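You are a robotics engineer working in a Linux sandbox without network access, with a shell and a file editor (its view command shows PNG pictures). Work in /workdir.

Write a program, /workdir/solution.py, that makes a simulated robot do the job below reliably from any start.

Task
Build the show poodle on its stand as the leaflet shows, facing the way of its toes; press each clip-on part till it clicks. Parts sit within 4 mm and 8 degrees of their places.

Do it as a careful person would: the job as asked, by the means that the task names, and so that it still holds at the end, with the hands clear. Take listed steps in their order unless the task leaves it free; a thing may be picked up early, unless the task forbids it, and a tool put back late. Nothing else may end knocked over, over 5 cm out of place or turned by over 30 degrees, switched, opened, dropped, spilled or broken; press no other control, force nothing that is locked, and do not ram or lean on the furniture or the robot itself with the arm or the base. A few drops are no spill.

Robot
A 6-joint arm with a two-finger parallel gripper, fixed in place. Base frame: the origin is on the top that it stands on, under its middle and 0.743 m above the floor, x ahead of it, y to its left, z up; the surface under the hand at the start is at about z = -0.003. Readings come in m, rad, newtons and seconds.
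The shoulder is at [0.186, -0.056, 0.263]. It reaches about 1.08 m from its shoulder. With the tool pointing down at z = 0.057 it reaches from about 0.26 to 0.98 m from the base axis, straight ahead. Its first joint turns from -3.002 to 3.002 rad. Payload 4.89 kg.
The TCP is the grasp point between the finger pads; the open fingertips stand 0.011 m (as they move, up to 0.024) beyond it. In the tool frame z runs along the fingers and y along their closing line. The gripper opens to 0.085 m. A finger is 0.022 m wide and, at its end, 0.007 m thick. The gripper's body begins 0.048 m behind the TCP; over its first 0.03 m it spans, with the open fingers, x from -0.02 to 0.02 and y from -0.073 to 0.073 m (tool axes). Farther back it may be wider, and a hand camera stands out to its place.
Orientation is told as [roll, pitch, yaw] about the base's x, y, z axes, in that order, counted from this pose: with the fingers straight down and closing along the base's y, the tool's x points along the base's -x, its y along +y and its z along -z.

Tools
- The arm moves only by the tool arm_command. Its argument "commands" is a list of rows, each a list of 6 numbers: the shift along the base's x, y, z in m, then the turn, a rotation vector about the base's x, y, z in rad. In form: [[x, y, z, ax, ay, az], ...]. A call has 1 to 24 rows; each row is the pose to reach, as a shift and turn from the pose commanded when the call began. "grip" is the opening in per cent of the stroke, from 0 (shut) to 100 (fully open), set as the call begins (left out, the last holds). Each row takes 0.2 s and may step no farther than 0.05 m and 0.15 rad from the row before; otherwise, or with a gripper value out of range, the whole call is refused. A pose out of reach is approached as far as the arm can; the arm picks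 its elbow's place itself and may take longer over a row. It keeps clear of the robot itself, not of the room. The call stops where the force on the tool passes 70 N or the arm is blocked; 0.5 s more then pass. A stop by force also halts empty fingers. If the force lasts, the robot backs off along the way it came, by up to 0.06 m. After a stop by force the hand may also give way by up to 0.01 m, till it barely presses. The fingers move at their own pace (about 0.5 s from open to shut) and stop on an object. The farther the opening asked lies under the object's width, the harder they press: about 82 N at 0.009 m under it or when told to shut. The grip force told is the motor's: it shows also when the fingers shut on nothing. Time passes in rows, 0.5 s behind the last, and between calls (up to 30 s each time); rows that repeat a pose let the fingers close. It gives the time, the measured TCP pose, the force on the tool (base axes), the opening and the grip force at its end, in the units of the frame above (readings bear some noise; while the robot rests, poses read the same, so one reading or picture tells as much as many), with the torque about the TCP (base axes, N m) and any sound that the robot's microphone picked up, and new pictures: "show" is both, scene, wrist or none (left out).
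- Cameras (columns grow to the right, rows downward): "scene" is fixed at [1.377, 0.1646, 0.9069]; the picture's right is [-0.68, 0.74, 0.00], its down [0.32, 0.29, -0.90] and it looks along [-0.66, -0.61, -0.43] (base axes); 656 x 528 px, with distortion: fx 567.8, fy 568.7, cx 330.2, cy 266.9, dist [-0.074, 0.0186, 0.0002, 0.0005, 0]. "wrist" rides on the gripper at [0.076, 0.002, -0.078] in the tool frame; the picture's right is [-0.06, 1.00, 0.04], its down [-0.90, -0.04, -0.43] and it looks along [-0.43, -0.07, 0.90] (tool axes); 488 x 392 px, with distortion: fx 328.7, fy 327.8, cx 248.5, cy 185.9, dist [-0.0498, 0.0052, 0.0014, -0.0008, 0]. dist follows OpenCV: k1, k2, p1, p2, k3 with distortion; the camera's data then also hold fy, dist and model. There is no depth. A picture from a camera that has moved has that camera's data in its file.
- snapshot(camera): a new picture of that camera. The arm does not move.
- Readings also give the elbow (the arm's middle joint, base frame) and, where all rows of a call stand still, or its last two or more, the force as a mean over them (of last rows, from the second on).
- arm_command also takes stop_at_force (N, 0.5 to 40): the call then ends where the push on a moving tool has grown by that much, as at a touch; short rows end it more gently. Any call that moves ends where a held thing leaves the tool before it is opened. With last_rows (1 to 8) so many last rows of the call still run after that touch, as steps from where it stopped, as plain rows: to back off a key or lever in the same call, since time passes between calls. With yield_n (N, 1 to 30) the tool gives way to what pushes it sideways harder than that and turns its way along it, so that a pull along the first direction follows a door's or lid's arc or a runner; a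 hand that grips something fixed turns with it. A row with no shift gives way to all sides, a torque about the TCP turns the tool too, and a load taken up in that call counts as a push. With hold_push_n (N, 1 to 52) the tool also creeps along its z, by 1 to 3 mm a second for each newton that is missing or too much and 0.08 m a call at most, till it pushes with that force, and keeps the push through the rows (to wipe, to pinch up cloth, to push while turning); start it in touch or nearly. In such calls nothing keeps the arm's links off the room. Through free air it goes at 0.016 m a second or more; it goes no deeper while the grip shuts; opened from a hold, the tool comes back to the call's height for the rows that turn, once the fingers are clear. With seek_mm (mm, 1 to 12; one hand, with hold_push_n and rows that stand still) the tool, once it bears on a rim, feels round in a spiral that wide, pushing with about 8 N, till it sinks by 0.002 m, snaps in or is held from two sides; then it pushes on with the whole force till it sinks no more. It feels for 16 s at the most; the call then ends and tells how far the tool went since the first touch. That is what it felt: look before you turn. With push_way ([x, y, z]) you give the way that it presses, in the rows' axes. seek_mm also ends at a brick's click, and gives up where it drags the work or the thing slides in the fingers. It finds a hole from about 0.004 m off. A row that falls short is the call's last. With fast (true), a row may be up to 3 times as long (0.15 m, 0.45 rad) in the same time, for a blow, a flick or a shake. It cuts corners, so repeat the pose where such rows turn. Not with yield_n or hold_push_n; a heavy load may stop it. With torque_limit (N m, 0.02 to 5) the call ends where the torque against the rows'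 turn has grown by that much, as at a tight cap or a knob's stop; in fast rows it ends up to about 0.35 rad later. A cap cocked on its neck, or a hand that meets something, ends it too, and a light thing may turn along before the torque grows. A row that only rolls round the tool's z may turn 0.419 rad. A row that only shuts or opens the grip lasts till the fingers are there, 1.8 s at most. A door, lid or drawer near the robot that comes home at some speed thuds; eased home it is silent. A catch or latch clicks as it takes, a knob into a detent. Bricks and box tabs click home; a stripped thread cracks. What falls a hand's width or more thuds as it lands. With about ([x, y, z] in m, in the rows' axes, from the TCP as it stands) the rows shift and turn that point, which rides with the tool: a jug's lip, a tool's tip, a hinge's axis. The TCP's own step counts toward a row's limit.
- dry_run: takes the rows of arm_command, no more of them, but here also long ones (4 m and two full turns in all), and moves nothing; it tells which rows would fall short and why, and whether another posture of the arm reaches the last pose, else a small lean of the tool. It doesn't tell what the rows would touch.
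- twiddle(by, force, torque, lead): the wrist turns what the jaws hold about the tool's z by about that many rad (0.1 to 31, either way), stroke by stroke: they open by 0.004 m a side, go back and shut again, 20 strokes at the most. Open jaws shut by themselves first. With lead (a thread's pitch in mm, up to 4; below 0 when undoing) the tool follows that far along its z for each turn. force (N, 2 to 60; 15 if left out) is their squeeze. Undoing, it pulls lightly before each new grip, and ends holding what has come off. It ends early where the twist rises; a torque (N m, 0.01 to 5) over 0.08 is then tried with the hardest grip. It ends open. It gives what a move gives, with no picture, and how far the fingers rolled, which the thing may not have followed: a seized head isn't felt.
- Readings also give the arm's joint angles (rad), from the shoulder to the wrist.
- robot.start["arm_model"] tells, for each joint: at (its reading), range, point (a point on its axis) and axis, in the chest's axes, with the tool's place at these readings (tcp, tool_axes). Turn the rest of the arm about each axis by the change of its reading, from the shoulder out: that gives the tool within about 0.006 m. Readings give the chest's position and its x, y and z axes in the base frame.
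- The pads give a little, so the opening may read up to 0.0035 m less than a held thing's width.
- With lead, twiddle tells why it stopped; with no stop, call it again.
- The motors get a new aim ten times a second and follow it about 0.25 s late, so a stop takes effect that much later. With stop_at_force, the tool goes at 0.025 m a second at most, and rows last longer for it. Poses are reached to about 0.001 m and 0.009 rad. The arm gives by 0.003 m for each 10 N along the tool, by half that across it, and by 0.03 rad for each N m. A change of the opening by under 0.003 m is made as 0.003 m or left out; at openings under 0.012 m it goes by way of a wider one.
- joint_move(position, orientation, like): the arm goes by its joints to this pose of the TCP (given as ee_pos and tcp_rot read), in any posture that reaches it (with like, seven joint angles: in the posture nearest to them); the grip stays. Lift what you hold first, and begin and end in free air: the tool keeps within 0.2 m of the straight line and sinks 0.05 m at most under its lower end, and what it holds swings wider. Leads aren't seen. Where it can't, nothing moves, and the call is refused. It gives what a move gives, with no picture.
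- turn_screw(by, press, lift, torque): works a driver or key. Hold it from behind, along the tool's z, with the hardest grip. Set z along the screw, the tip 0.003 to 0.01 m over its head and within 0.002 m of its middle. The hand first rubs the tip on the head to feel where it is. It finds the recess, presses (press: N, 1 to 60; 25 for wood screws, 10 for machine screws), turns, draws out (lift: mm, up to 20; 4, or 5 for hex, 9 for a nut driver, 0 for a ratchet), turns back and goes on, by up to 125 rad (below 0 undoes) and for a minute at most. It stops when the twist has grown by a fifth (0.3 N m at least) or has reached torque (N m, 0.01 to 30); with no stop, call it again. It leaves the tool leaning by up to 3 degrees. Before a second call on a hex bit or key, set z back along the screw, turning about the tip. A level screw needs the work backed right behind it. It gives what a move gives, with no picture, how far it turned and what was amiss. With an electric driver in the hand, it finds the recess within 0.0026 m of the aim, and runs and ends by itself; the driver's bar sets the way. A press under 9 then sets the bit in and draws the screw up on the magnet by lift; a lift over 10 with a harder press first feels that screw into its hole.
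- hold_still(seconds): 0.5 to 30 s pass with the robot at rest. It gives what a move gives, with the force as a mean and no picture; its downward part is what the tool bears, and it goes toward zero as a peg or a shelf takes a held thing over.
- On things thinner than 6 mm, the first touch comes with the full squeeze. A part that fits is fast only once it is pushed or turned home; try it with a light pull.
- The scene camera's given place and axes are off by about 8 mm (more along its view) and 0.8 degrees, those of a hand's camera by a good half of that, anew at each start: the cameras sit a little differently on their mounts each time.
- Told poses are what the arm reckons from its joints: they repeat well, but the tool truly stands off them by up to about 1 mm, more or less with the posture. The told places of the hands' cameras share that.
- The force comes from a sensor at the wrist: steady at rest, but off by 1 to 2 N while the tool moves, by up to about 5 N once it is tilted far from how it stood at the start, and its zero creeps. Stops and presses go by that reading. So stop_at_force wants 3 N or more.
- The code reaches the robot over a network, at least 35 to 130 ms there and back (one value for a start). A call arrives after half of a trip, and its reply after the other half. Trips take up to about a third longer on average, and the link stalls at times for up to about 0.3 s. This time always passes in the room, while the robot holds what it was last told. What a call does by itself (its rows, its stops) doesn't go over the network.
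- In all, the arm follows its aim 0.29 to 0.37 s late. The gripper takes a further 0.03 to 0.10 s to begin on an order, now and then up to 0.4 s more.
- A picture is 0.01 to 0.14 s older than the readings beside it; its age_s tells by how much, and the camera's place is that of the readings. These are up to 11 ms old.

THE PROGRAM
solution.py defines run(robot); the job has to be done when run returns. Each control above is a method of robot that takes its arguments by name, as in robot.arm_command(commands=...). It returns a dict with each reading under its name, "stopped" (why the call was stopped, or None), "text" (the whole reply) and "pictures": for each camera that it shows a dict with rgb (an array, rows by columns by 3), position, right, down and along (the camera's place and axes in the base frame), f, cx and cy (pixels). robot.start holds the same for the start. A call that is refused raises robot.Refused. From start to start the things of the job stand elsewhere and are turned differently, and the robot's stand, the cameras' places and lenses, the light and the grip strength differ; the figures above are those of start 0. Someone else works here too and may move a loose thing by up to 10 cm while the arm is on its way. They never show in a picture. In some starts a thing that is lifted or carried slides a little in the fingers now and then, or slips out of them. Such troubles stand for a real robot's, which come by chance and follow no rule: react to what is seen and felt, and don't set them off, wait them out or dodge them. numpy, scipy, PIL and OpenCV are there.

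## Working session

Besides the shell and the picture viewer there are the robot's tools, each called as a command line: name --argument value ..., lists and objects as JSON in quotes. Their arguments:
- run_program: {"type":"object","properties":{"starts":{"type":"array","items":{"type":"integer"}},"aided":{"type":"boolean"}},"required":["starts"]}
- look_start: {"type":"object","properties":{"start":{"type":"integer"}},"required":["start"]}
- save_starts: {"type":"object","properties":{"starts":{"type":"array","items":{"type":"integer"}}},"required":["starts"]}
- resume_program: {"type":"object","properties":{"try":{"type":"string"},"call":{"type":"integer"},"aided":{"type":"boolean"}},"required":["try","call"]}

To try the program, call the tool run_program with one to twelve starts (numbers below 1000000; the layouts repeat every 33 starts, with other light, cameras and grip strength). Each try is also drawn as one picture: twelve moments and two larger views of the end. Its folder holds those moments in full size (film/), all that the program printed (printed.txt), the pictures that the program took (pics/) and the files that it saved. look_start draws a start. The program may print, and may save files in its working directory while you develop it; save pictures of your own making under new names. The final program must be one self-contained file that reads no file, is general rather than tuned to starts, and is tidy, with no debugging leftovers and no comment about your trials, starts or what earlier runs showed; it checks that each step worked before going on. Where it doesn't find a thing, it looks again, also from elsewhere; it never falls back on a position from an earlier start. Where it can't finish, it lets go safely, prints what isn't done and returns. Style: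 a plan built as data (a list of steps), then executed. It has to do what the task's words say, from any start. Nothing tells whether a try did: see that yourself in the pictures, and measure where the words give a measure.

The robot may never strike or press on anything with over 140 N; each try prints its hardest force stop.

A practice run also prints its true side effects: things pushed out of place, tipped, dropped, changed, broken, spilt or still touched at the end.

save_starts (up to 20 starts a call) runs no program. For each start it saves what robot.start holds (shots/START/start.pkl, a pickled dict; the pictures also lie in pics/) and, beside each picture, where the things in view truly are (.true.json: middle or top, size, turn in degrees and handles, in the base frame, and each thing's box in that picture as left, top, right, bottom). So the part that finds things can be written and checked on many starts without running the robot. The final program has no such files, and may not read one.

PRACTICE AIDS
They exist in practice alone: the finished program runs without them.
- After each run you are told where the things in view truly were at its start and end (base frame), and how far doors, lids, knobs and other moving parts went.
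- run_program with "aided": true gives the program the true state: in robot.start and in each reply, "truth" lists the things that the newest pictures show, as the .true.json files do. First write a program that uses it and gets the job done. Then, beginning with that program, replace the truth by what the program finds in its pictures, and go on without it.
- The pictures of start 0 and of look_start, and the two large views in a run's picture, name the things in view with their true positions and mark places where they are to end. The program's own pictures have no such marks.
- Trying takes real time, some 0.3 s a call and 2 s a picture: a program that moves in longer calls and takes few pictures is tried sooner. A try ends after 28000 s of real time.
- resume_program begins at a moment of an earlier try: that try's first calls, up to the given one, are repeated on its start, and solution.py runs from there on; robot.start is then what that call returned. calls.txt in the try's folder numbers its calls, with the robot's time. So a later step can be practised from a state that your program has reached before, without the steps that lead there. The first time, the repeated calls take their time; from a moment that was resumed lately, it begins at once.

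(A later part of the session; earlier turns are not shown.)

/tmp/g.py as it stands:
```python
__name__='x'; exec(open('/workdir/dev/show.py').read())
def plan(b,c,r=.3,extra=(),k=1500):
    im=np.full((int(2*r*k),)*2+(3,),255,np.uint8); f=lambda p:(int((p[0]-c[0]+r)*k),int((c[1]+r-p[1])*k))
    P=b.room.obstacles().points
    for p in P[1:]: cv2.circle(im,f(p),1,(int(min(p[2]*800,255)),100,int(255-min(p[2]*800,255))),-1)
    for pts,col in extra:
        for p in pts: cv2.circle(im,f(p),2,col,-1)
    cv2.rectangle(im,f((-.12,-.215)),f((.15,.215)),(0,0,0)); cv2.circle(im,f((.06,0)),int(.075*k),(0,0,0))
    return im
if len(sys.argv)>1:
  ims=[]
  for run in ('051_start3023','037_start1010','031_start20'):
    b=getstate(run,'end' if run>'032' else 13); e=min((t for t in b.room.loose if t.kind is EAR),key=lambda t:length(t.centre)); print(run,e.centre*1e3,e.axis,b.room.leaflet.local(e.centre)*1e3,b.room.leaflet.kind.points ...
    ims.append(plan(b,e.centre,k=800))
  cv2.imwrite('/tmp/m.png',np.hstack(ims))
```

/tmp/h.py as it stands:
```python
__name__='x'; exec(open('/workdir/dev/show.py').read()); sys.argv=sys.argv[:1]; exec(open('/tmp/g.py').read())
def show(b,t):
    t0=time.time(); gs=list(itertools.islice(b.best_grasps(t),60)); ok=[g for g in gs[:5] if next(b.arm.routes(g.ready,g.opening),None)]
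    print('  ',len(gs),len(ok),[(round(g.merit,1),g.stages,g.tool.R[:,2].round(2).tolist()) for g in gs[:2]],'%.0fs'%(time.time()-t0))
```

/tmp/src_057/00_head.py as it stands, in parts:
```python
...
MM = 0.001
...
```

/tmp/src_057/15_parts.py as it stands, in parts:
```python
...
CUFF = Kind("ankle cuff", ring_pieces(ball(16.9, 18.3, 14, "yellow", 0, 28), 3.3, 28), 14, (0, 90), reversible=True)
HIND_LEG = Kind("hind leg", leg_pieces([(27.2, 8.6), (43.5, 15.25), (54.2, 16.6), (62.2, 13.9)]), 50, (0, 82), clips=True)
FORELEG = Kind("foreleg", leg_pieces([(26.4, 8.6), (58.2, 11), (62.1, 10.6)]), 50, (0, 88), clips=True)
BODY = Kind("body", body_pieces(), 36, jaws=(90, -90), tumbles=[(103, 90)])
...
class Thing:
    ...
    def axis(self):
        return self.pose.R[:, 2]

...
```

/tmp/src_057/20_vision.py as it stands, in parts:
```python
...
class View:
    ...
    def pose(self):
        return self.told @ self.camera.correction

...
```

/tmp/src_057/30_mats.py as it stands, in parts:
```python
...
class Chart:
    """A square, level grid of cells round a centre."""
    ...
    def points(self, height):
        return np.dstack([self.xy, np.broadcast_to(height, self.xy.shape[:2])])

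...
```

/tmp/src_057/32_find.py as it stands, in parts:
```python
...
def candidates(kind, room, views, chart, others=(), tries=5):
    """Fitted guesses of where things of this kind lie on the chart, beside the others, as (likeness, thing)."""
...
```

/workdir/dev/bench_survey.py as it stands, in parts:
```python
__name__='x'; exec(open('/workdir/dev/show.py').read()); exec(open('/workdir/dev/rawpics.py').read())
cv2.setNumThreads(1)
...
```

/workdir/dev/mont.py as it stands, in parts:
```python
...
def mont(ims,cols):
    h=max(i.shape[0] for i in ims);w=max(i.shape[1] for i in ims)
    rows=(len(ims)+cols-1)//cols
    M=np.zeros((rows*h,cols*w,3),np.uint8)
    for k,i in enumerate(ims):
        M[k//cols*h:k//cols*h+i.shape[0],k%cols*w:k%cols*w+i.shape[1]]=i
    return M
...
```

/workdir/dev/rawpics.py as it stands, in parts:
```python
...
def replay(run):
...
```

```bash
cd /workdir && sed -n 1,345p src/60_build.py
```

```text
# ----------------------------------------------------------------------------------- building

# A step puts a part on `seat` (mm, in the frame of the part `carrier`). It meets its pin `entry` mm
# above the seat, and is clear of everything `clear` mm above it.
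Step = namedtuple("Step", "kind carrier seat entry clear")

PLAN = [
    *[Step(CUFF, STAND, (x, y, 32.5), 49.5, 49.5) for x, y in FEET],
    *[Step(HIND_LEG, STAND, (x, y, 60.5), 21.5, 21.5) for x, y in FEET[:2]],
    *[Step(FORELEG, STAND, (x, y, 60.5), 21.5, 21.5) for x, y in FEET[2:]],
    Step(BODY, STAND, (0, 0, 122.5), 12.5, 12.5),
    Step(NECK, BODY, (58, 0, 57.5), 58, 58),
    Step(MANE, BODY, (58, 0, 57.5), 42, 58),
    Step(COLLAR, BODY, (58, 0, 79.5), 20, 36),
    Step(HEAD, BODY, (58, 0, 99.5), 16, 16),
    *[Step(EAR, HEAD, (0, y, 2.6), 18, 40) for y in (36, -36)],
    Step(TOPKNOT, HEAD, (0, 0, 39.8), 12.2, 12.2),
    Step(TAIL, BODY, (-68, 0, 57.5), 13, 13),
    Step(POMPOM, TAIL, (0, 0, 36), 11, 11),
]
CARRIERS = {step.carrier for step in PLAN}

# stages: how often the part must be put down before it can be fitted; swivel: how the shutting fingers move it;
# ready: the tool's pose before it closes in.
Grasp = namedtuple("Grasp", "merit tool width stages swivel opening ready", defaults=(None, None))
FIT_SLANT, STAND_SLANT = np.radians([33, 78])  # at most, between the fingers and a part's axis, to fit it or stand it up
CLIP_FORCE, SEAT_FORCE = 61.0, 7.0
MAX_SLIP = 4.5 * MM  # a part that has slid farther in the fingers is put down and taken anew


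def jaw_frames(thing):
    """Tool axes for taking the thing, each with the point to take it at and a handicap."""
    kind, axis = thing.kind, thing.axis
    point = thing.world(kind.grip * EZ)
    if kind.jaws and axis[2] > 0.8:
        lines = [(thing.pose.R @ turn(roll * EX) @ heading(np.radians(jaw)), point, 6 * abs(roll))
                 for jaw in kind.jaws for roll in (0, 0.25, -0.25, 0.5, -0.5)]
    elif kind.jaws:
        ahead = thing.pose.R[:, 0]
        lines = [np.cos(roll) * heading(bearing(ahead) + angle) + np.sin(roll) * EZ
                 for angle in np.arange(24) * np.pi / 12 for roll in (0, 0.2, -0.2, 0.4, -0.4, 0.55, -0.55, 0.7, -0.7)]
        lines = [(line, point, abs(line[2])) for line in lines if abs(line @ ahead) < np.cos(np.radians(kind.jaws[0] - 6))]
    elif abs(axis[2]) > 0.8:
        lines = [(line, point + kind.aside * np.cross(line, axis), 0)
                 for line in (thing.pose.R @ heading(angle) for angle in np.arange(24) * np.pi / 12)]
    else:
        level = unit(np.cross(axis, EZ))
        lines = [(side * turn(roll * axis) @ level, point + offset * MM * axis, 5 * abs(roll) + 0.7 * abs(offset) ** 0.5)
                 for side in (1, -1) for roll in (0, 0.2, -0.2, 0.4, -0.4)
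                 for offset in (0, 6, -6, -26, -38, -44) if offset * MM > -0.9 * kind.grip]
        lines += [(side * axis, thing.centre + offset * MM * level, 2 + 0.3 * abs(offset))
                  for side in (1, -1) for offset in (0, 3.5, -3.5, 7, -7)]
    for line, place, handicap in lines:
        down = -axis if axis[2] > 0.8 else unit(line * line[2] - EZ)
        for pitch in np.radians([0, 12, -12, 20, -20, 25, -25, 31, -31, 38, -38, 46, -46, 53, -53, 61, -61]):
            z = turn(pitch * line) @ unit(down - line * (down @ line))
            yield np.c_[np.cross(line, z), line, z], place, handicap


def grasps(lying, arm, yaw=0.0, height=0.0):
    """Ways to take a thing, the best first: with room round the fingers, and fit to set it upright.

    With `yaw`, the fingers come askew, at this `height` on its axis; unless the thing is soft, they
    turn it by that much as they shut.
    """
    kind, obstacles, found = lying.kind, arm.room.obstacles(lying), []
    pivot = lying.world(height * EZ)
    askew = Pose(pivot, turn(yaw * EZ)) @ Pose(-pivot)
    swivel = Pose() if kind.soft else askew
    thing, faced = lying.at(swivel @ lying.pose), lying.at(askew @ lying.pose)
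    cloud, before = thing.cloud, lying.cloud
    if yaw and not kind.soft and thing.contains(obstacles.points, -MM).any():
        return []
    for R, point, handicap in jaw_frames(faced):
        if yaw and (abs(R[:, 1] @ faced.axis) > 0.5 or length(point - pivot) > 0.01):
            continue
        slant, local = angle_between(R[:, 2], -thing.axis), (cloud - point) @ R
        handicap += (8 * abs(yaw) + 1.5 * angle_between(R[:, 2], -EZ) ** 2 + 3 * min(slant, FIT_SLANT)
                     + 1.5 * min(slant, 1.4) ** 2 + 10 * max(slant - (1.2 if kind.rights_itself else 2), 0))
        for depth in MM * np.array([9, 6, 3.5, 1.5]):
            low, high = pinched(local, depth)
            width = min(high - low, STROKE)
            tool = Pose(point + R[:, 2] * (depth - tip_reach(width)), R)
            effort = arm.effort(tool)
            if effort == np.inf:
                continue
            lift = max(1.2 * MM - obstacles.above(tool, width, obstacles.floor)[0], 0) / max(-R[2, 2], 0.1)
            if lift > 3 * MM or width > STROKE - 0.005 or (kind.jaws and abs(low + high) > 3 * MM):
                continue
            tool, depth = backed_off(tool, lift), depth - lift
            pads, rest = obstacles.above(thing.pose.inverse() @ tool, width + 0.01, lambda points: 0)
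            can_stand = pads > 0.5 * MM and rest > 4 * MM and slant < STAND_SLANT
            stages = 0 if slant < FIT_SLANT and can_stand else 1 if can_stand else 2
            merit = -handicap - 5 * stages - 0.1 * (9 - depth / MM) - 0.4 * max(3.5 - depth / MM, 0) - 0.15 * effort
            found.append(Grasp(merit, tool, width, stages, swivel))
    rated = []
    for grasp in sorted(found, key=lambda grasp: -grasp.merit):
        if len(rated) > 40 and grasp.merit + 8 < max(other.merit for other in rated) - 3:
            break
        shut = obstacles.to_hand(grasp.tool, grasp.width)
        if shut < -4 * MM:
            continue
        back, local = backed_off(grasp.tool, 0.03), grasp.tool.inverse()(before)
        span = 2 * np.abs(pinched(local, tip_reach(grasp.width))).max()
        spare, opening = max((min(arm.clearance(grasp.tool, gap, obstacles), arm.clearance(back, gap, obstacles),
                                  obstacles.to_points(grasp.tool, gap, before), shut, 4 * MM), gap)
                             for gap in np.minimum(span + MM * np.array([16, 10, 6]), STROKE))
        ready = backed_off(grasp.tool, np.clip(tip_reach(opening) - local[:, 2].min(), 0, 0.045) + 0.012)
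        if spare > -4 * MM and arm.effort(ready) < np.inf:
            merit = grasp.merit + 2 * spare / MM + 4 * min(spare / MM, 0)
            rated.append(grasp._replace(merit=merit, opening=opening, ready=ready))
    return sorted(rated, key=lambda grasp: -grasp.merit)


def approaches(thing):
    """Ways for the fingers to come, the plainest first: (yaw, height, the merit that makes it needless)."""
    kind = thing.kind
    yield 0, 0, np.inf
    if abs(thing.axis[2]) < 0.3 and not kind.jaws:
        heights = [kind.grip] + [kind.grip - 0.038] * (kind.grip > 0.045)
        for pace, enough in ((0.25, -9), (0.06, -40)):
            for yaw, side, height in itertools.product(np.arange(pace, 1.3 if kind.soft else 1.1, pace), (1, -1), heights):
                yield side * yaw, height, enough - 8 * yaw


def pushers(places, shift, arm, obstacles, least):
    """Tool poses with the shut fingers' tips at one of the places, that keep `least` room all through the shift."""
    leans = [np.zeros(3)] + [lean * heading(angle) for lean in (0.3, 0.6, 0.75, 0.9) for angle in np.arange(16) * np.pi / 8]
    for place, lean, yaw in itertools.product(places, leans, bearing(shift) + np.arange(4) * np.pi / 2):
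        tool = backed_off(Pose(place, turn(lean) @ turn(yaw * EZ) @ TOOL_DOWN), tip_reach(0))
        if arm.effort(backed_off(tool, 0.035)) < np.inf and all(
                arm.clearance(tool.shifted(share * shift), 0, obstacles) > least for share in (0, 0.3, 0.6, 1.1)):
            yield tool


def shoves(thing, arm):
    """Ways to push a hemmed-in thing into the open with the shut fingers: (first tool pose, shift)."""
    obstacles, cloud = arm.room.obstacles(thing), thing.cloud
    for least, shift in itertools.product((0, -2 * MM), arm.room.escapes(thing, arm.linkage.base)[:12]):
        way = unit(shift)
        along, aside = ((cloud - thing.centre) @ np.c_[way, np.cross(EZ, way)]).T
        behind = np.r_[thing.centre[:2], cloud[:, 2].min()] + way * (along[np.abs(aside) < 0.015].min() - 0.015)
        places = [behind + offset * MM * np.cross(EZ, way) + share * np.ptp(cloud[:, 2]) * EZ
                  for offset in (0, 7, -7) for share in (0.3, 0.65)]
        for tool in itertools.islice(pushers(places, shift, arm, obstacles, least), 1):
            yield tool, shift + 0.005 * way


def leaflet_shoves(thing, arm):
    """Ways to slide the leaflet under 4 cm along itself, away from a thing at its end: (first tool pose, shift)."""
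    leaflet = arm.room.leaflet
    place, (half, depth, _) = leaflet.local(thing.centre), leaflet.kind.points.max(0)
    if 0 < abs(place[0]) - half < 0.1 and 0 < place[1] < depth:
        way = -np.sign(place[0]) * leaflet.pose.R[:, 0]
        corner = leaflet.world((0, 0.03, 0.012)) - (half + 0.02) * way
        for tool in pushers([corner], 0.048 * way, arm, arm.room.obstacles(leaflet), 3 * MM):
            if Obstacles.to_points(tool.shifted(0.006 * way), 0, leaflet.cloud) > 0:
                yield tool, 0.048 * way


def backed_off(tool, distance):
    return tool.shifted(-distance * tool.R[:, 2])


def skew(thing, pose):
    """The angle by which a part is off a pose; a round part may be turned any way about its axis."""
    return length(rotvec_of(thing.pose.R @ pose.R.T)) if thing.kind.jaws else angle_between(thing.axis, pose.R[:, 2])


class Builder:
    """Carries out the steps."""

    def __init__(self, robot):
        self.room = Room()
        self.arm = Arm(robot, self.room)
        self.lookout = Lookout(self.arm, self.room)
        self.failed_grasps, self.laid, self.unclicked = [], [], []
        self.leaflet_slid = False

    def merit(self, thing):
        return next((grasp.merit for grasp in self.best_grasps(thing)), -np.inf)

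    def overshadowed(self, steps):
        """A loose part that would be hard to take once the model has grown beside it, or None."""
        room, stand = self.room, self.room.built[0]
        late = [step.kind for step in steps if step.carrier is not STAND]
        near = [thing for thing in room.loose if thing.kind in late and length(thing.centre - stand.centre) < 0.22]
        for step in steps:
            room.built.append(Thing(step.kind, room.seat(step), room.scale))
        merits = [self.merit(thing) for thing in near]
        room.built = [stand]
        return next((thing for thing, later in zip(near, merits) if later < -10 and self.merit(thing) > later + 3), None)

    def in_the_way(self, thing):
        """A loose neighbour that makes this part hard to take and is easier to take itself, or None."""
        room, loose = self.room, self.room.loose
        near = [other for other in loose if other is not thing and length(other.centre - thing.centre) < 0.15]
        merit = self.merit(thing) if near else 0
        if merit > -15:
            return None
        room.loose = [other for other in loose if other not in near]
        grasp = next(self.best_grasps(thing), None)
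        room.loose = loose
        if grasp is None or grasp.merit < merit + 8:
            return None
        touched = (other for other in near if clash(thing.at(grasp.swivel @ thing.pose), other)
                   or min(Obstacles.to_points(tool, grasp.opening, other.cloud) for tool in (grasp.tool, grasp.ready)) < 4 * MM)
        return next((other for other in touched if self.merit(other) > merit), None)

    def make_room(self, steps):
        """Puts such parts aside while they can still be taken."""
        for _ in range(8):
            try:
                if self.arm.load:
                    self.set_down()
                self.lookout.find_missing()
                thing = self.overshadowed(steps)
                if thing is None:
                    return
                self.pick(thing, self.lookout.measure(thing))
            except Dropped as dropped:
                self.room.missing.append(dropped.thing)
            except Trouble:
                continue

    def carry_out(self, step):
        """Takes a part, stands it up if need be, fits it and checks it; tries again where that goes wrong."""
        arm, reason = self.arm, "it could not be brought to its place"
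        self.laid.clear()
        for attempt in range(20):
            clicks = arm.clicks
            try:
                try:
                    if arm.load:
                        self.set_down()
                    thing, views = self.choose(step.kind)
                    neighbour = self.in_the_way(thing) if attempt % 8 < 4 else None
                    if neighbour:
                        self.pick(neighbour, self.lookout.measure(neighbour))
                        continue
                    self.pick(thing, views, step)
                    thing = self.fit(step)
                except Dropped as dropped:
                    reason, thing = dropped, dropped.thing
                    arm.grip(arm.gap + 0.03)
                    arm.follow([backed_off(arm.pose, 0.05)], 0.01)
                if thing and self.confirm(step, thing, clicks):
                    return
            except Trouble as trouble:
                reason = trouble
        raise Trouble(f"{step.kind.name}: {reason}")

    def choose(self, kind):
        """A loose part of this kind, freshly measured, with its pictures."""
        for _ in range(6):
            self.lookout.find_missing()
            parts = [thing for thing in self.room.loose if thing.kind is kind] or self.lookout.find_any(kind)
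            if not parts:
                break
            thing = min(parts, key=self.awkwardness)
            views = self.lookout.measure(thing)
            if views:
                return thing, views
        raise Lost(f"no {kind.name} was found")

    def awkwardness(self, thing):
        space = self.room.obstacles(thing).tree.query(thing.cloud)[0].min()
        return length(thing.centre) - 10 * min(space, 0.03) - (thing.axis[2] > 0.9) - 10 * thing.centre[2]

    def best_grasps(self, thing, step=None):
        """The grasps in order of merit; those that failed before, or do not suit the step, drop back."""
        options = []
        for yaw, height, enough in approaches(thing):
            if all(grasp.merit < enough for grasp in options):
                options += [grasp._replace(merit=grasp.merit - 10 * sum(
                    length(tool.p - grasp.tool.p) < 5 * MM and np.abs(np.diag(tool.R.T @ grasp.tool.R)).min() > 0.96
                    for tool in self.failed_grasps)) for grasp in grasps(thing, self.arm, yaw, height)[:150]]
        while options:
            options.sort(key=lambda grasp: grasp.merit)
            grasp = options.pop()
            load = thing.at(grasp.tool.inverse() @ thing.pose)
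            if step and not grasp.stages and not self.seatings(step, load, grasp.width, 12):
                options.append(grasp._replace(merit=grasp.merit - 5, stages=1))
            else:
                yield grasp

    def shove(self, ways, force):
        """Pushes with the shut fingers, in the first of these ways that they get to; tells whether there was one."""
        arm = self.arm
        for tool, shift in itertools.islice(ways, 10):
            if arm.travel(backed_off(tool, 0.035), 0):
                reached = arm.feel_to(tool, 0.004, 4)
                if reached:
                    arm.follow([tool.shifted(shift)], 0.004, stop_at_force=force)
                arm.shift(-0.04 * tool.R[:, 2])
                if reached:
                    self.failed_grasps.clear()
                    return True
        return False

    def free(self, thing):
        """Pushes a hemmed-in part into the open or else, once only, the leaflet off it; tells whether it did."""
        if self.shove(shoves(thing, self.arm), 3):
            self.room.lose(thing)
        elif not self.leaflet_slid and self.shove(leaflet_shoves(thing, self.arm), 10):
            self.leaflet_slid = True
            self.lookout.measure_leaflet()
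        else:
            return False
        return True

    def pick(self, thing, views, step=None):
        """Takes and lifts a part that has just been measured in these views."""
        arm = self.arm
        if not views:
            raise Trouble("it has moved")
        if sum(length(tool.p - thing.centre) < 0.05 for tool in self.failed_grasps) > 2 and self.free(thing):
            raise Trouble("it lay too close to something")
        for grasp in itertools.islice(self.best_grasps(thing, step), 60):
            if arm.travel(grasp.ready, grasp.opening):
                break
        else:
            self.free(thing)
            raise Trouble("there is no way to take it")
        view, seen, others = arm.picture(), thing.at(thing.pose), self.room.besides(thing)
        adjust([seen], views + [view], ties(2 * MM, 0.03), others, (4, 2.5, 2))
        if agreement(seen, [view], others) < 0.45:
            raise Trouble("it has moved")
        goal = grasp.tool.shifted(seen.centre - thing.centre)
        thing.pose = seen.pose
        if not self.close_on(thing, grasp, goal):
            self.failed_grasps.append(goal)
            arm.grip(grasp.opening)
            arm.follow([grasp.ready], 0.01)
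            raise Trouble("the fingers did not get hold of it")
        self.failed_grasps.clear()
        self.room.loose.remove(thing)
        arm.load = thing.at(arm.pose.inverse() @ grasp.swivel @ thing.pose)
        arm.load.nudge(-EY * np.mean(pinched(arm.load.cloud, tip_reach(arm.gap))))
        arm.follow([arm.pose.shifted(0.016 * EZ)], 0.006)
        arm.rise(arm.pose.p[2] + 0.02, 0.015)
        self.check_load()

    def check_load(self, rise=0.0):
        """Measures the held part and gives the picture; if it has slid, the hand rises and the try is given up."""
```

```bash
cd /workdir && sed -n 346,700p src/60_build.py
```

```text
        view = self.arm.picture()
        if self.lookout.measure_load(view) > MAX_SLIP:
            self.arm.shift(rise * EZ)
            raise Trouble("it slid in the fingers")
        return view

    def close_on(self, thing, grasp, goal):
        """Brings the open fingers round the part and shuts them; tells whether they hold it."""
        arm = self.arm
        if not (arm.feel_to(goal, 0.004, 6) and arm.settle(goal, 0.8 * MM)):
            return False
        if grasp.width < 0.0155 and abs(thing.axis[2]) < 0.3:  # so thin a part wants the tips right down on the ground
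            arm.follow([goal.shifted(-2.5 * MM * EZ)], 0.001, stop_at_force=3)
        arm.grip(grasp.width - 0.011)
        if thing.kind.soft and arm.reading["grasp_force"] < 9:
            arm.grip(grasp.width - 0.0145)
        return -4 < (grasp.width - arm.gap) / MM < (14 if thing.kind.soft else 6) and arm.reading["grasp_force"] > 5

    def let_go(self, opening):
        """Opens the fingers and draws the hand back from the part; gives the part."""
        arm = self.arm
        thing, arm.load = arm.load.at(arm.held.pose), None
        arm.grip(opening)
        arm.follow([backed_off(arm.pose, 0.048)], 0.01)
        return thing

    def placings(self, load, gap, poses, rise):
        """Those of a held part's poses that leave room for the hand: (pose, opening), the best first."""
        arm, obstacles, rated = self.arm, self.room.obstacles(), []
        opening = min(max(gap, np.ptp(pinched(load.cloud, tip_reach(gap)))) + 0.01, STROKE)
        for pose in poses:
            tool = pose @ load.pose.inverse()
            effort = max(arm.effort(tool), arm.effort(tool.shifted(rise * EZ)), arm.effort(backed_off(tool, 0.05)))
            spare = min(obstacles.to_hand(tool, gap), 8 * MM) if effort < np.inf else 0
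            for at in (tool, tool.shifted(rise * EZ), backed_off(tool, 0.025), backed_off(tool, 0.05)):
                if spare > 0:
                    spare = min(spare, arm.clearance(at, opening, obstacles))
            if spare > 0:
                rated.append((spare / MM - 0.4 * effort, pose, opening))
        return [entry[1:] for entry in best_first(rated)]

    def seatings(self, step, load, gap, turns):
        yaws = [0] if step.kind.jaws else np.arange(turns) * 2 * np.pi / turns
        seat = self.room.seat(step) @ Pose(R=np.eye(3) if step.kind.jaws else turn(-EZ * bearing(load.pose.R[1])))
        return self.placings(load, gap, [seat @ Pose(R=turn(yaw * EZ)) for yaw in yaws], step.clear * MM * load.scale + 0.015)

    def resting_poses(self, lean, drop):
        """Free places for the held part with its axis at this lean, `drop` over the ground: (pose, opening)."""
        arm, load = self.arm, self.arm.load
        aslant = abs(float(load.axis[1]))
        for level in [np.cross(load.axis, EY)] * (aslant < 0.97) + [EZ - load.axis[2] * load.axis] * (aslant > 0.2):
            up = np.cos(lean) * load.axis - np.sin(lean) * unit(level) * np.copysign(1, level[2])
            rest = load.at(Pose(R=swing(up, EZ) @ load.pose.R))
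            rest.nudge(-np.r_[rest.centre[:2], rest.cloud[:, 2].min() - drop])
            spots = self.room.free_places(rest, arm.pose.p, arm.linkage.base)
            best = (self.placings(load, arm.gap, poses, 0.025)[:8 if lean or load.kind.jaws else 3] for poses in spots)
            yield from itertools.islice(itertools.chain.from_iterable(best), 10)

    def is_handy(self, thing, leaning):
        """Whether a part put down like this could be taken well again; it is not laid twice the same way."""
        if leaning and thing.kind.tumbles:
            return True
        if leaning and any(length(old.centre - thing.centre) < 0.03 and old.axis @ thing.axis > 0.6 for old in self.laid):
            return False
        return any(grasp.stages <= leaning for grasp in grasps(thing, self.arm)[:1])

    def resting_places(self):
        """Where to put the held part down: as upright as the grasp allows, and where it can be taken well again."""
        load, kind = self.arm.load, self.arm.load.kind
        leans = (0, 15, 25, 32, 37, 44, 52, 65, 75, 85, 100, 120, 150, 180) if kind.rights_itself else kind.leans
        for drop in (0, 0.004, 0.012, 0.03):
            awkward = []
            for lean in np.radians(leans):
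                for pose, opening in self.resting_poses(lean, drop):
                    if self.is_handy(load.at(pose), lean > 0):
                        yield pose, opening
                    else:
                        awkward.append((pose, opening))
            yield from awkward

    def carry_to_rest(self):
        """Brings the held part over a free spot; gives its pose there and the opening to let go with."""
        arm = self.arm
        for pose, opening in itertools.islice(self.resting_places(), 15):
            if arm.travel(pose.shifted(0.025 * EZ) @ arm.load.pose.inverse()):
                return pose, opening
        raise Trouble("there is no place to put it down")

    def set_down(self):
        """Puts the held part on a free spot; if it keeps sliding or landing early, it is let go where it lands."""
        arm, room = self.arm, self.room
        for tries_left in (2, 1, 0):
            pose, opening = self.carry_to_rest()
            above, slip = arm.pose, self.lookout.measure_load(arm.picture())
            if tries_left and MAX_SLIP < slip < np.inf:
                continue
            tool = self.tool_for(pose) if pose.R[2, 2] > 0.99 else pose @ arm.load.pose.inverse()
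            tool = tool if slip <= MAX_SLIP else above.shifted(-0.025 * EZ)
            if arm.feel_to(tool.shifted(4 * MM * EZ), 0.004, 5) or slip == np.inf or not tries_left:
                break
            room.pegs = np.vstack([room.pegs, np.r_[arm.held.centre[:2], room.floor(arm.held.centre)]])
            arm.follow([above.shifted(0.015 * EZ)], 0.01)
        arm.follow([tool.shifted(-1.5 * MM * EZ)], 0.001, stop_at_force=3)
        self.laid += [arm.held] * (not arm.load.kind.rights_itself)
        room.loose.append(self.let_go(opening))

    def tool_for(self, seat):
        """The tool pose that brings the held part to the seat; a round part keeps its turn."""
        held = self.arm.held
        R = seat.R if held.kind.jaws else swing(held.axis, seat.R[:, 2]) @ held.pose.R
        return Pose(seat.p, R) @ self.arm.load.pose.inverse()

    def fit(self, step):
        """Sets the held part on its pin, pushes it home and gives it; None if this grasp does not allow that."""
        arm, clear = self.arm, step.clear * MM * self.room.scale + 0.015
        opening = self.hover(step, clear) if angle_between(arm.load.axis, -EZ) < FIT_SLANT + 0.1 else None
        if opening is None:
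            return None
        for _ in range(3):
            home = self.align(step)
            idle = arm.force
            if self.thread(step, home, idle):
                arm.push(idle, CLIP_FORCE if step.kind.clips else SEAT_FORCE, home.p[2] - 0.007)
                arm.ease(idle)
                return self.let_go(opening)
            arm.follow([arm.pose.shifted((home.p[2] + clear - arm.pose.p[2]) * EZ)], 0.005)
            self.sight()
        raise Trouble("it would not go onto its pin")

    def hover(self, step, height):
        """Brings the held part to this height over its seat; gives the opening to let go with, or None."""
        arm = self.arm
        for looked in (False, True):
            opening = next((opening for pose, opening in self.seatings(step, arm.load, arm.gap, 36)[:8]
                            if arm.travel(pose.shifted(height * EZ) @ arm.load.pose.inverse())), None)
            if opening is None or self.sight() or looked:
                break
            arm.shift(0.04 * EZ)
            self.lookout.find_model()
        return opening

    def sight(self):
        """Measures the held part and the model in one picture; False if the model is hidden or has been moved."""
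        view = self.check_load(0.04)
        return self.lookout.measure_model([view], [self.arm.held])

    def align(self, step):
        """Brings the held part's bore just over its pin, by sight; gives the tool's pose for the seated part."""
        arm, entry = self.arm, step.entry * MM * self.room.scale
        arm.settle(self.tool_for(self.room.seat(step)).shifted((entry + 0.005) * EZ), 0.5 * MM)
        self.sight()
        home = self.tool_for(self.room.seat(step))
        arm.settle(home.shifted((entry + 0.003) * EZ), 0.5 * MM)
        return home

    def thread(self, step, home, idle):
        """Slides the held part down its pin, feeling for the bore if need be; tells whether it is on the pin."""
        arm, entry = self.arm, step.entry * MM * self.room.scale
        if not arm.feel_to(home.shifted((entry - 0.006) * EZ), 0.0015, 6) and arm.pose.p[2] - home.p[2] > entry - 0.0035:
            arm.rest(4, hold_push_n=8, seek_mm=4, push_way=[0, 0, -1])
        for tries_left in (2, 1, 0):
            arm.ease(idle)
            above = arm.pose.p[2] - home.p[2]
            if above < 0.007:
                return True
            if tries_left:
                arm.follow([arm.pose.shifted((0.002 - above) * EZ)], 0.003, stop_at_force=12)
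        self.check_load(entry + 0.03)
        return above < entry - 0.003

    def confirm(self, step, thing, clicks):
        """Looks whether the part that left the hand sits in its place, and presses it if it has not clicked."""
        room = self.room
        room.loose.append(thing)
        for presses_left in (2, 1, 0):
            if length((thing.pose.p - room.seat(step).p)[:2]) > 0.015 or not self.lookout.measure_seated(thing, step):
                room.lose(thing)
                return False
            seat = room.seat(step)
            off = thing.pose.p - seat.p
            if self.arm.clicks > clicks if step.kind.clips else length(off) < 0.003 and skew(thing, seat) < 0.1:
                break
            if not step.kind.clips or length(off[:2]) > 0.004 or angle_between(thing.axis, EZ) > 0.15:
                return False
            if presses_left:
                self.press_on(thing)
        else:
            self.unclicked.append(step.kind.name)
        yaw = bearing(thing.pose.R[:, 0]) if step.kind.jaws else 0
        thing.pose = Pose(thing.pose.p, turn(yaw * EZ)) if step.kind in CARRIERS else seat
        room.loose.remove(thing)
        room.built.append(thing)
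        return True

    def come_down(self, place, yaws, gap, obstacles):
        """Lowers the open fingers round a place of the model, tips level with it; gives the idle force, or None."""
        arm = self.arm
        tools = [place @ Pose(tip_reach(0) * EZ, turn(yaw * EZ) @ TOOL_DOWN) for yaw in yaws]
        rated = [(min(arm.clearance(tool, gap, obstacles), 0.01), tool) for tool in tools]
        for _, tool in best_first((spare - MM * arm.effort(tool), tool) for spare, tool in rated if spare > -MM):
            if arm.travel(tool.shifted(0.05 * EZ), gap):
                idle = arm.force
                arm.settle(tool.shifted(0.03 * EZ), 0.5 * MM)
                if arm.feel_to(tool, 0.004, 6):
                    return idle
                arm.shift(0.04 * EZ)
        return None

    def press_on(self, thing):
        """Presses on a seated part with the fingertips, shut round any pin on its top; tells whether it clicked."""
        arm, clicks = self.arm, self.arm.clicks
        top = Pose(thing.world((thing.pieces[0].points[:, 2].max() + 3 * MM) * EZ))
        idle = self.come_down(top, np.arange(16) * np.pi / 8, 0.016, self.room.obstacles(thing))
        if idle is not None:
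            arm.grip(0)
            arm.push(idle, CLIP_FORCE, arm.pose.p[2] - 0.012)
            arm.ease(idle)
            arm.grip(0.016)
            arm.shift(0.04 * EZ)
        return arm.clicks > clicks

    def straighten_head(self):
        """Turns the head the way of the toes, by closing the fingers on its muzzle where that belongs."""
        arm, room = self.arm, self.room
        head = room.head[0]
        muzzle = Pose(head.pose.p, room.built[0].pose.R) @ Pose(np.array([46, 0, 10]) * MM * room.scale)
        width = 0.022 * room.scale
        gap = min(width + 0.016 + 2.6 * abs(head.local(muzzle.p)[1]), STROKE)
        if self.come_down(muzzle, (0, np.pi), gap, room.obstacles()) is not None:
            arm.grip(width - 0.005)
            arm.grip(width + 0.016)
            arm.shift(0.06 * EZ)

    def inspect(self):
        """Looks the finished model over and straightens its head; gives what is still amiss."""
        room = self.room
        stand = room.built[0]
        for tries_left in (2, 1, 0):
            views = self.arm.look(stand.world(0.16 * EZ), 0.3, 4, (0.6, 0.9, 1.15), subject=stand)
            if not self.lookout.measure_model(views):
                self.lookout.find_model()
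            elif tries_left and angle_between(room.head[0].pose.R[:, 0], stand.pose.R[:, 0]) > np.radians(4):
                self.straighten_head()
            else:
                break
        places, amiss = {STAND: stand}, [f"the {name} did not click" for name in self.unclicked]
        for step, thing in zip(PLAN, room.built[1:]):
            place = places[step.kind] = thing.at(Pose(places[step.carrier].world(np.array(step.seat) * MM), stand.pose.R))
            if step.kind in (NECK, COLLAR):  # these lie hidden under the head
                continue
            adjust([thing], views, ties(2 * MM, 0.02), room.built)
            gain = agreement(thing, views, room.built) - agreement(place, views, room.besides(thing))
            if gain > 0.2 and (length(thing.centre - place.centre) > 4 * MM or skew(thing, place.pose) > np.radians(8)):
                amiss.append(f"the {step.kind.name} is out of place")
        return amiss

    def withdraw(self):
        """Puts down what the hand holds and takes the hand clear of the bench."""
        arm = self.arm
        with suppress(Trouble):
            if arm.load:
                self.set_down()
        with suppress(Trouble):
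            if arm.load:
                arm.follow([arm.pose.shifted(-arm.pose.p[2] * EZ)], 0.005, stop_at_force=5)
                self.let_go(arm.gap + 0.02)
            arm.rise(Lookout.HEIGHT + 0.08)


def run(robot):
    builder, steps = Builder(robot), list(PLAN)
    try:
        builder.lookout.survey([step.kind for step in steps])
        builder.make_room(steps)
        while steps:
            builder.carry_out(steps[0])
            steps.pop(0)
        amiss = builder.inspect()
    except (Trouble, Lost) as trouble:
        amiss = [str(trouble), "still to be fitted: " + (", ".join(step.kind.name for step in steps) or "nothing")]
    builder.withdraw()
    print("Not done: " + "; ".join(amiss) if amiss else "The poodle is built, and every clip-on part has clicked.")
```

```bash
cd /workdir && cat > /tmp/a.py <<'E'
exec(open('/tmp/h.py').read()); exec(open('/workdir/dev/rawpics.py').read())
b,V,get=replay('058_start3050'); room=b.room
print([ (t.kind.name,(t.centre*1000).round().tolist(),t.axis.round(2).tolist()) for t in room.loose if 'leg' in t.kind.name or t.kind is BODY])
print(room.bench,room.scale,room.leaflet.pose.p,room.leaflet.pose.R[:,0],[(m.pose.p,m.half) for m in room.mats])
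print([n for n in V if 290<n<330],[n for n in V if 460<n<760])
room.loose=[t for t in room.loose if t.kind not in (FORELEG,HIND_LEG,CUFF,BODY)]
for ns in ([553,558,563],[579,582,585],[589,593],[710,713,716],[719,723,726]):
    vs=[get(n) for n in ns]
    c=candidates(FORELEG,room,vs,Chart(np.array([0.22,-0.73,room.bench]),0.28,2*MM),room.things,5)
    print(ns,[(round(s,2),(t.centre*1000).round().tolist(),t.axis.round(2).tolist()) for s,t in c[:3]])
ims=[]
for n in [522,526,529,532,537,543,553,558,563,574,579,582,585,589,593,719,723,726]:
    v=get(n); im=v.rgb.clip(0,255).astype(np.uint8)[...,::-1].copy(); im[v.clear==0]=im[v.clear==0]//2+np.array([100,0,0],np.uint8); cv2.putText(im,str(n),(3,24),0,.8,(0,255,255)); ims.append(cv2.resize(im,None,fx=.6,fy=.6,interpolation=cv2.INTER_AREA))
sys.path.insert(0,'/workdir/dev'); from mont import mont
cv2.imwrite('/tmp/m.png',mont(ims,5))
E
python3 /tmp/a.py
```

```text
[('hind leg', [266.0, -838.0, 7.0], [0.73, 0.67, 0.16]), ('foreleg', [268.0, -764.0, 3.0], [0.63, 0.77, 0.06]), ('foreleg', [282.0, -912.0, 3.0], [0.08, 1.0, 0.06]), ('hind leg', [245.0, -910.0, 7.0], [0.08, -0.98, 0.16]), ('body', [481.0, -700.0, 65.0], [-0.03, -0.01, 1.0])]
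-0.0074140450456017595 1.0579765867860411 [ 0.27 -0.53 -0.01] [-0.03  1.    0.  ] [(array([ 0.51, -0.29, -0.01]), array([0.13, 0.14])), (array([ 0.44, -0.82, -0.01]), array([0.13, 0.14]))]
[293, 298, 303, 309, 317, 320, 325] [462, 465, 468, 473, 478, 487, 490, 494, 506, 509, 512, 522, 526, 529, 532, 537, 543, 553, 558, 563, 574, 579, 582, 585, 589, 593, 596, 600, 604, 609, 613, 621, 625, 630, 638, 643, 651, 655, 660, 668, 671, 673, 689, 693, 698, 702, 707, 710, 713, 716, 719, 723, 726, 729, 732, 735, 738, 741, 744, 747, 751, 754, 757]
[553, 558, 563] [(np.float64(0.08), [359.0, -730.0, 12.0], [0.29, -0.96, -0.05]), (np.float64(0.06), [274.0, -816.0, 4.0], [-0.04, -1.0, -0.02]), (np.float64(0.05), [359.0, -745.0, 14.0], [-0.11, 0.97, -0.19])]
[579, 582, 585] [(np.float64(0.94), [258.0, -911.0, 4.0], [-0.15, 0.99, 0.05]), (np.float64(0.84), [258.0, -911.0, 7.0], [-0.16, 0.99, -0.04]), (np.float64(0.83), [257.0, -912.0, 8.0], [-0.14, 0.99, -0.07])]
[589, 593] [(np.float64(0.64), [258.0, -912.0, 2.0], [-0.18, 0.98, 0.06]), (np.float64(0.59), [267.0, -924.0, 9.0], [-0.19, 0.98, -0.05]), (np.float64(0.55), [265.0, -911.0, 6.0], [0.05, -1.0, -0.03])]
[710, 713, 716] [(np.float64(0.25), [370.0, -725.0, 8.0], [0.25, 0.97, 0.04]), (np.float64(0.24), [362.0, -754.0, 40.0], [-0.08, 0.06, 0.99]), (np.float64(0.23), [370.0, -730.0, 8.0], [-0.2, -0.98, -0.02])]
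[719, 723, 726] [(np.float64(0.24), [381.0, -730.0, 6.0], [-0.95, -0.33, 0.01]), (np.float64(0.24), [390.0, -727.0, 7.0], [-0.94, -0.31, 0.16]), (np.float64(0.23), [396.0, -724.0, 8.0], [0.92, 0.35, 0.2])]
```

View /tmp/m.png

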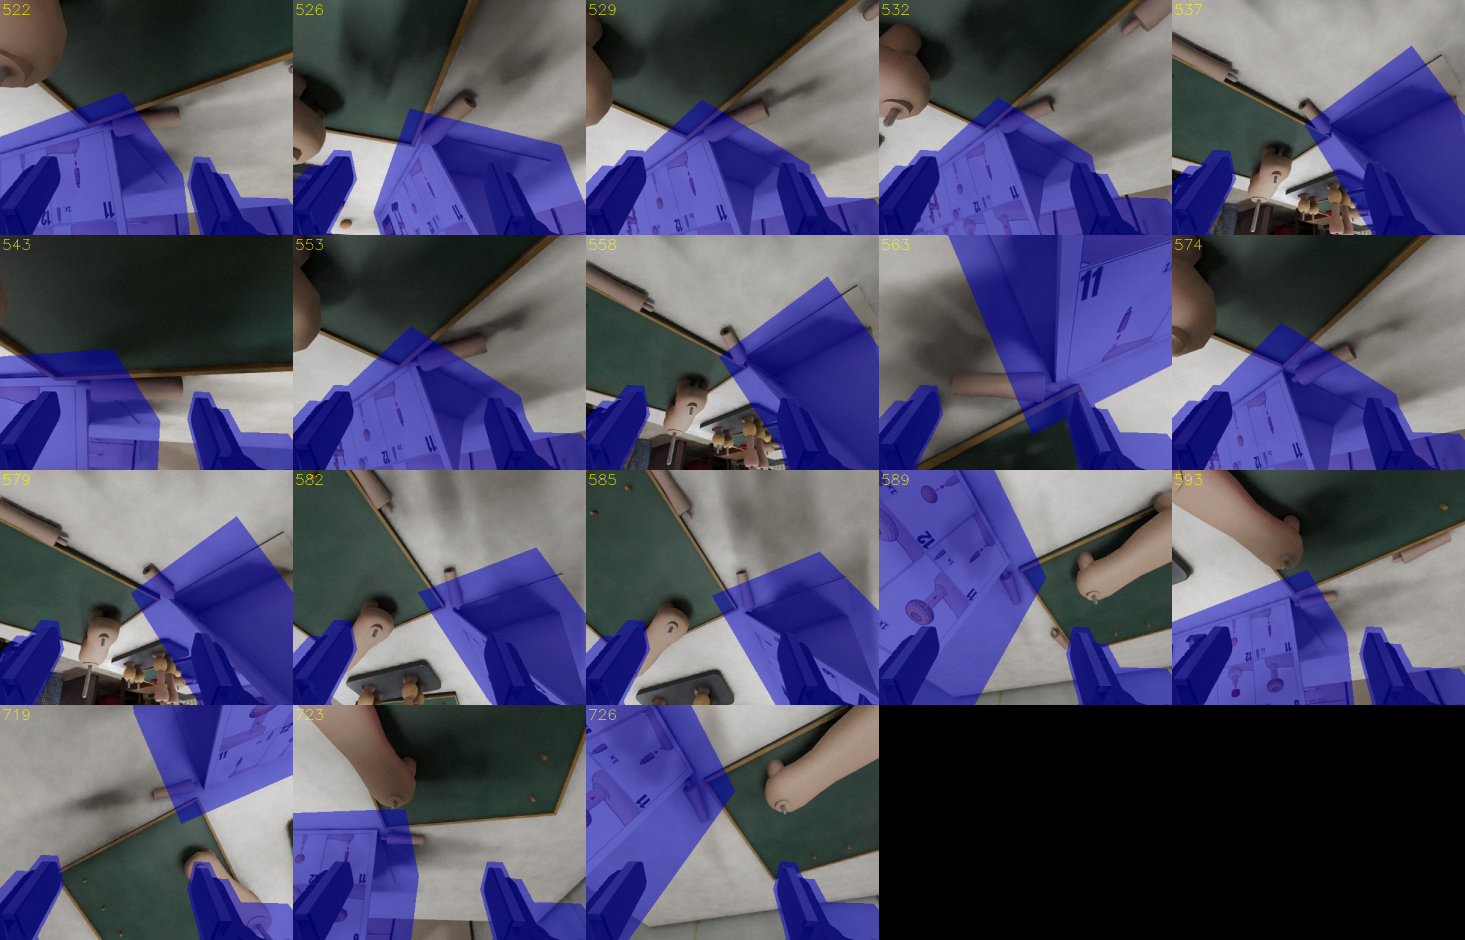

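```bash
cd /workdir && grep -n "def add_screen" -A12 src/20_vision.py; grep -n "add_screen" src/*.py; cat > /tmp/a.py <<'E'
exec(open('/tmp/h.py').read()); exec(open('/workdir/dev/rawpics.py').read())
b,V,get=replay('058_start3050'); room=b.room
L=room.leaflet; print(L.pose.p*1000,L.kind.points.max(0)*1000,L.kind.points.min(0)*1000)
ims=[]
for n in [1,24,28,31,35,38,45,90,303,309,468,473,478,487,490,494,506,509,512,522]:
    v=get(n); im=v.rgb.clip(0,255).astype(np.uint8)[...,::-1].copy(); im[v.clear==0]=im[v.clear==0]//4*3+np.array([60,0,0],np.uint8); cv2.putText(im,str(n),(3,24),0,.8,(0,255,255)); ims.append(cv2.resize(im,None,fx=.6,fy=.6,interpolation=cv2.INTER_AREA))
sys.path.insert(0,'/workdir/dev'); from mont import mont
cv2.imwrite('/tmp/m.png',mont(ims,5))
E
python3 /tmp/a.py; grep -h -i -o '"name": "[^"]*leaflet[^}]*}' shots/3050/pics/*.true.json | cut -c1-400; python3 -c "
import json
d=json.load(open('/workdir/shots/3050/pics/000_scene.true.json'))
d=d if isinstance(d,list) else d.get('things',d)
for t in d:
    if 'leaf' in str(t) or 'easel' in str(t): print(t)"
```

```text
56:    def add_screen(self, thing):
57-        self.screens.append(thing)
58-        self.clear = self.clear & self.uncovered([thing])
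59-
60-    def sees(self, pixels):
61-        return self.holds(pixels) & (sample(self.clear, pixels) > 0)
62-
63-    def holds(self, pixels, margin=4):
64-        return np.all((pixels >= margin) & (pixels < self.size - margin), -1)
65-
66-
67-def sample(image, pixels):
68-    """The image's values at these places, which may have any array shape."""
src/20_vision.py:56:    def add_screen(self, thing):
src/46_arm.py:49:        view.add_screen(fingers(self.pose, self.gap))
src/46_arm.py:51:            view.add_screen(self.room.leaflet)
src/46_arm.py:244:                    views[-1].add_screen(self.held)
src/50_survey.py:75:            view.add_screen(room.leaflet)
[ 270.05 -527.25   -7.55] [212.   195.35 268.27] [-212.   -5.    0.]
```

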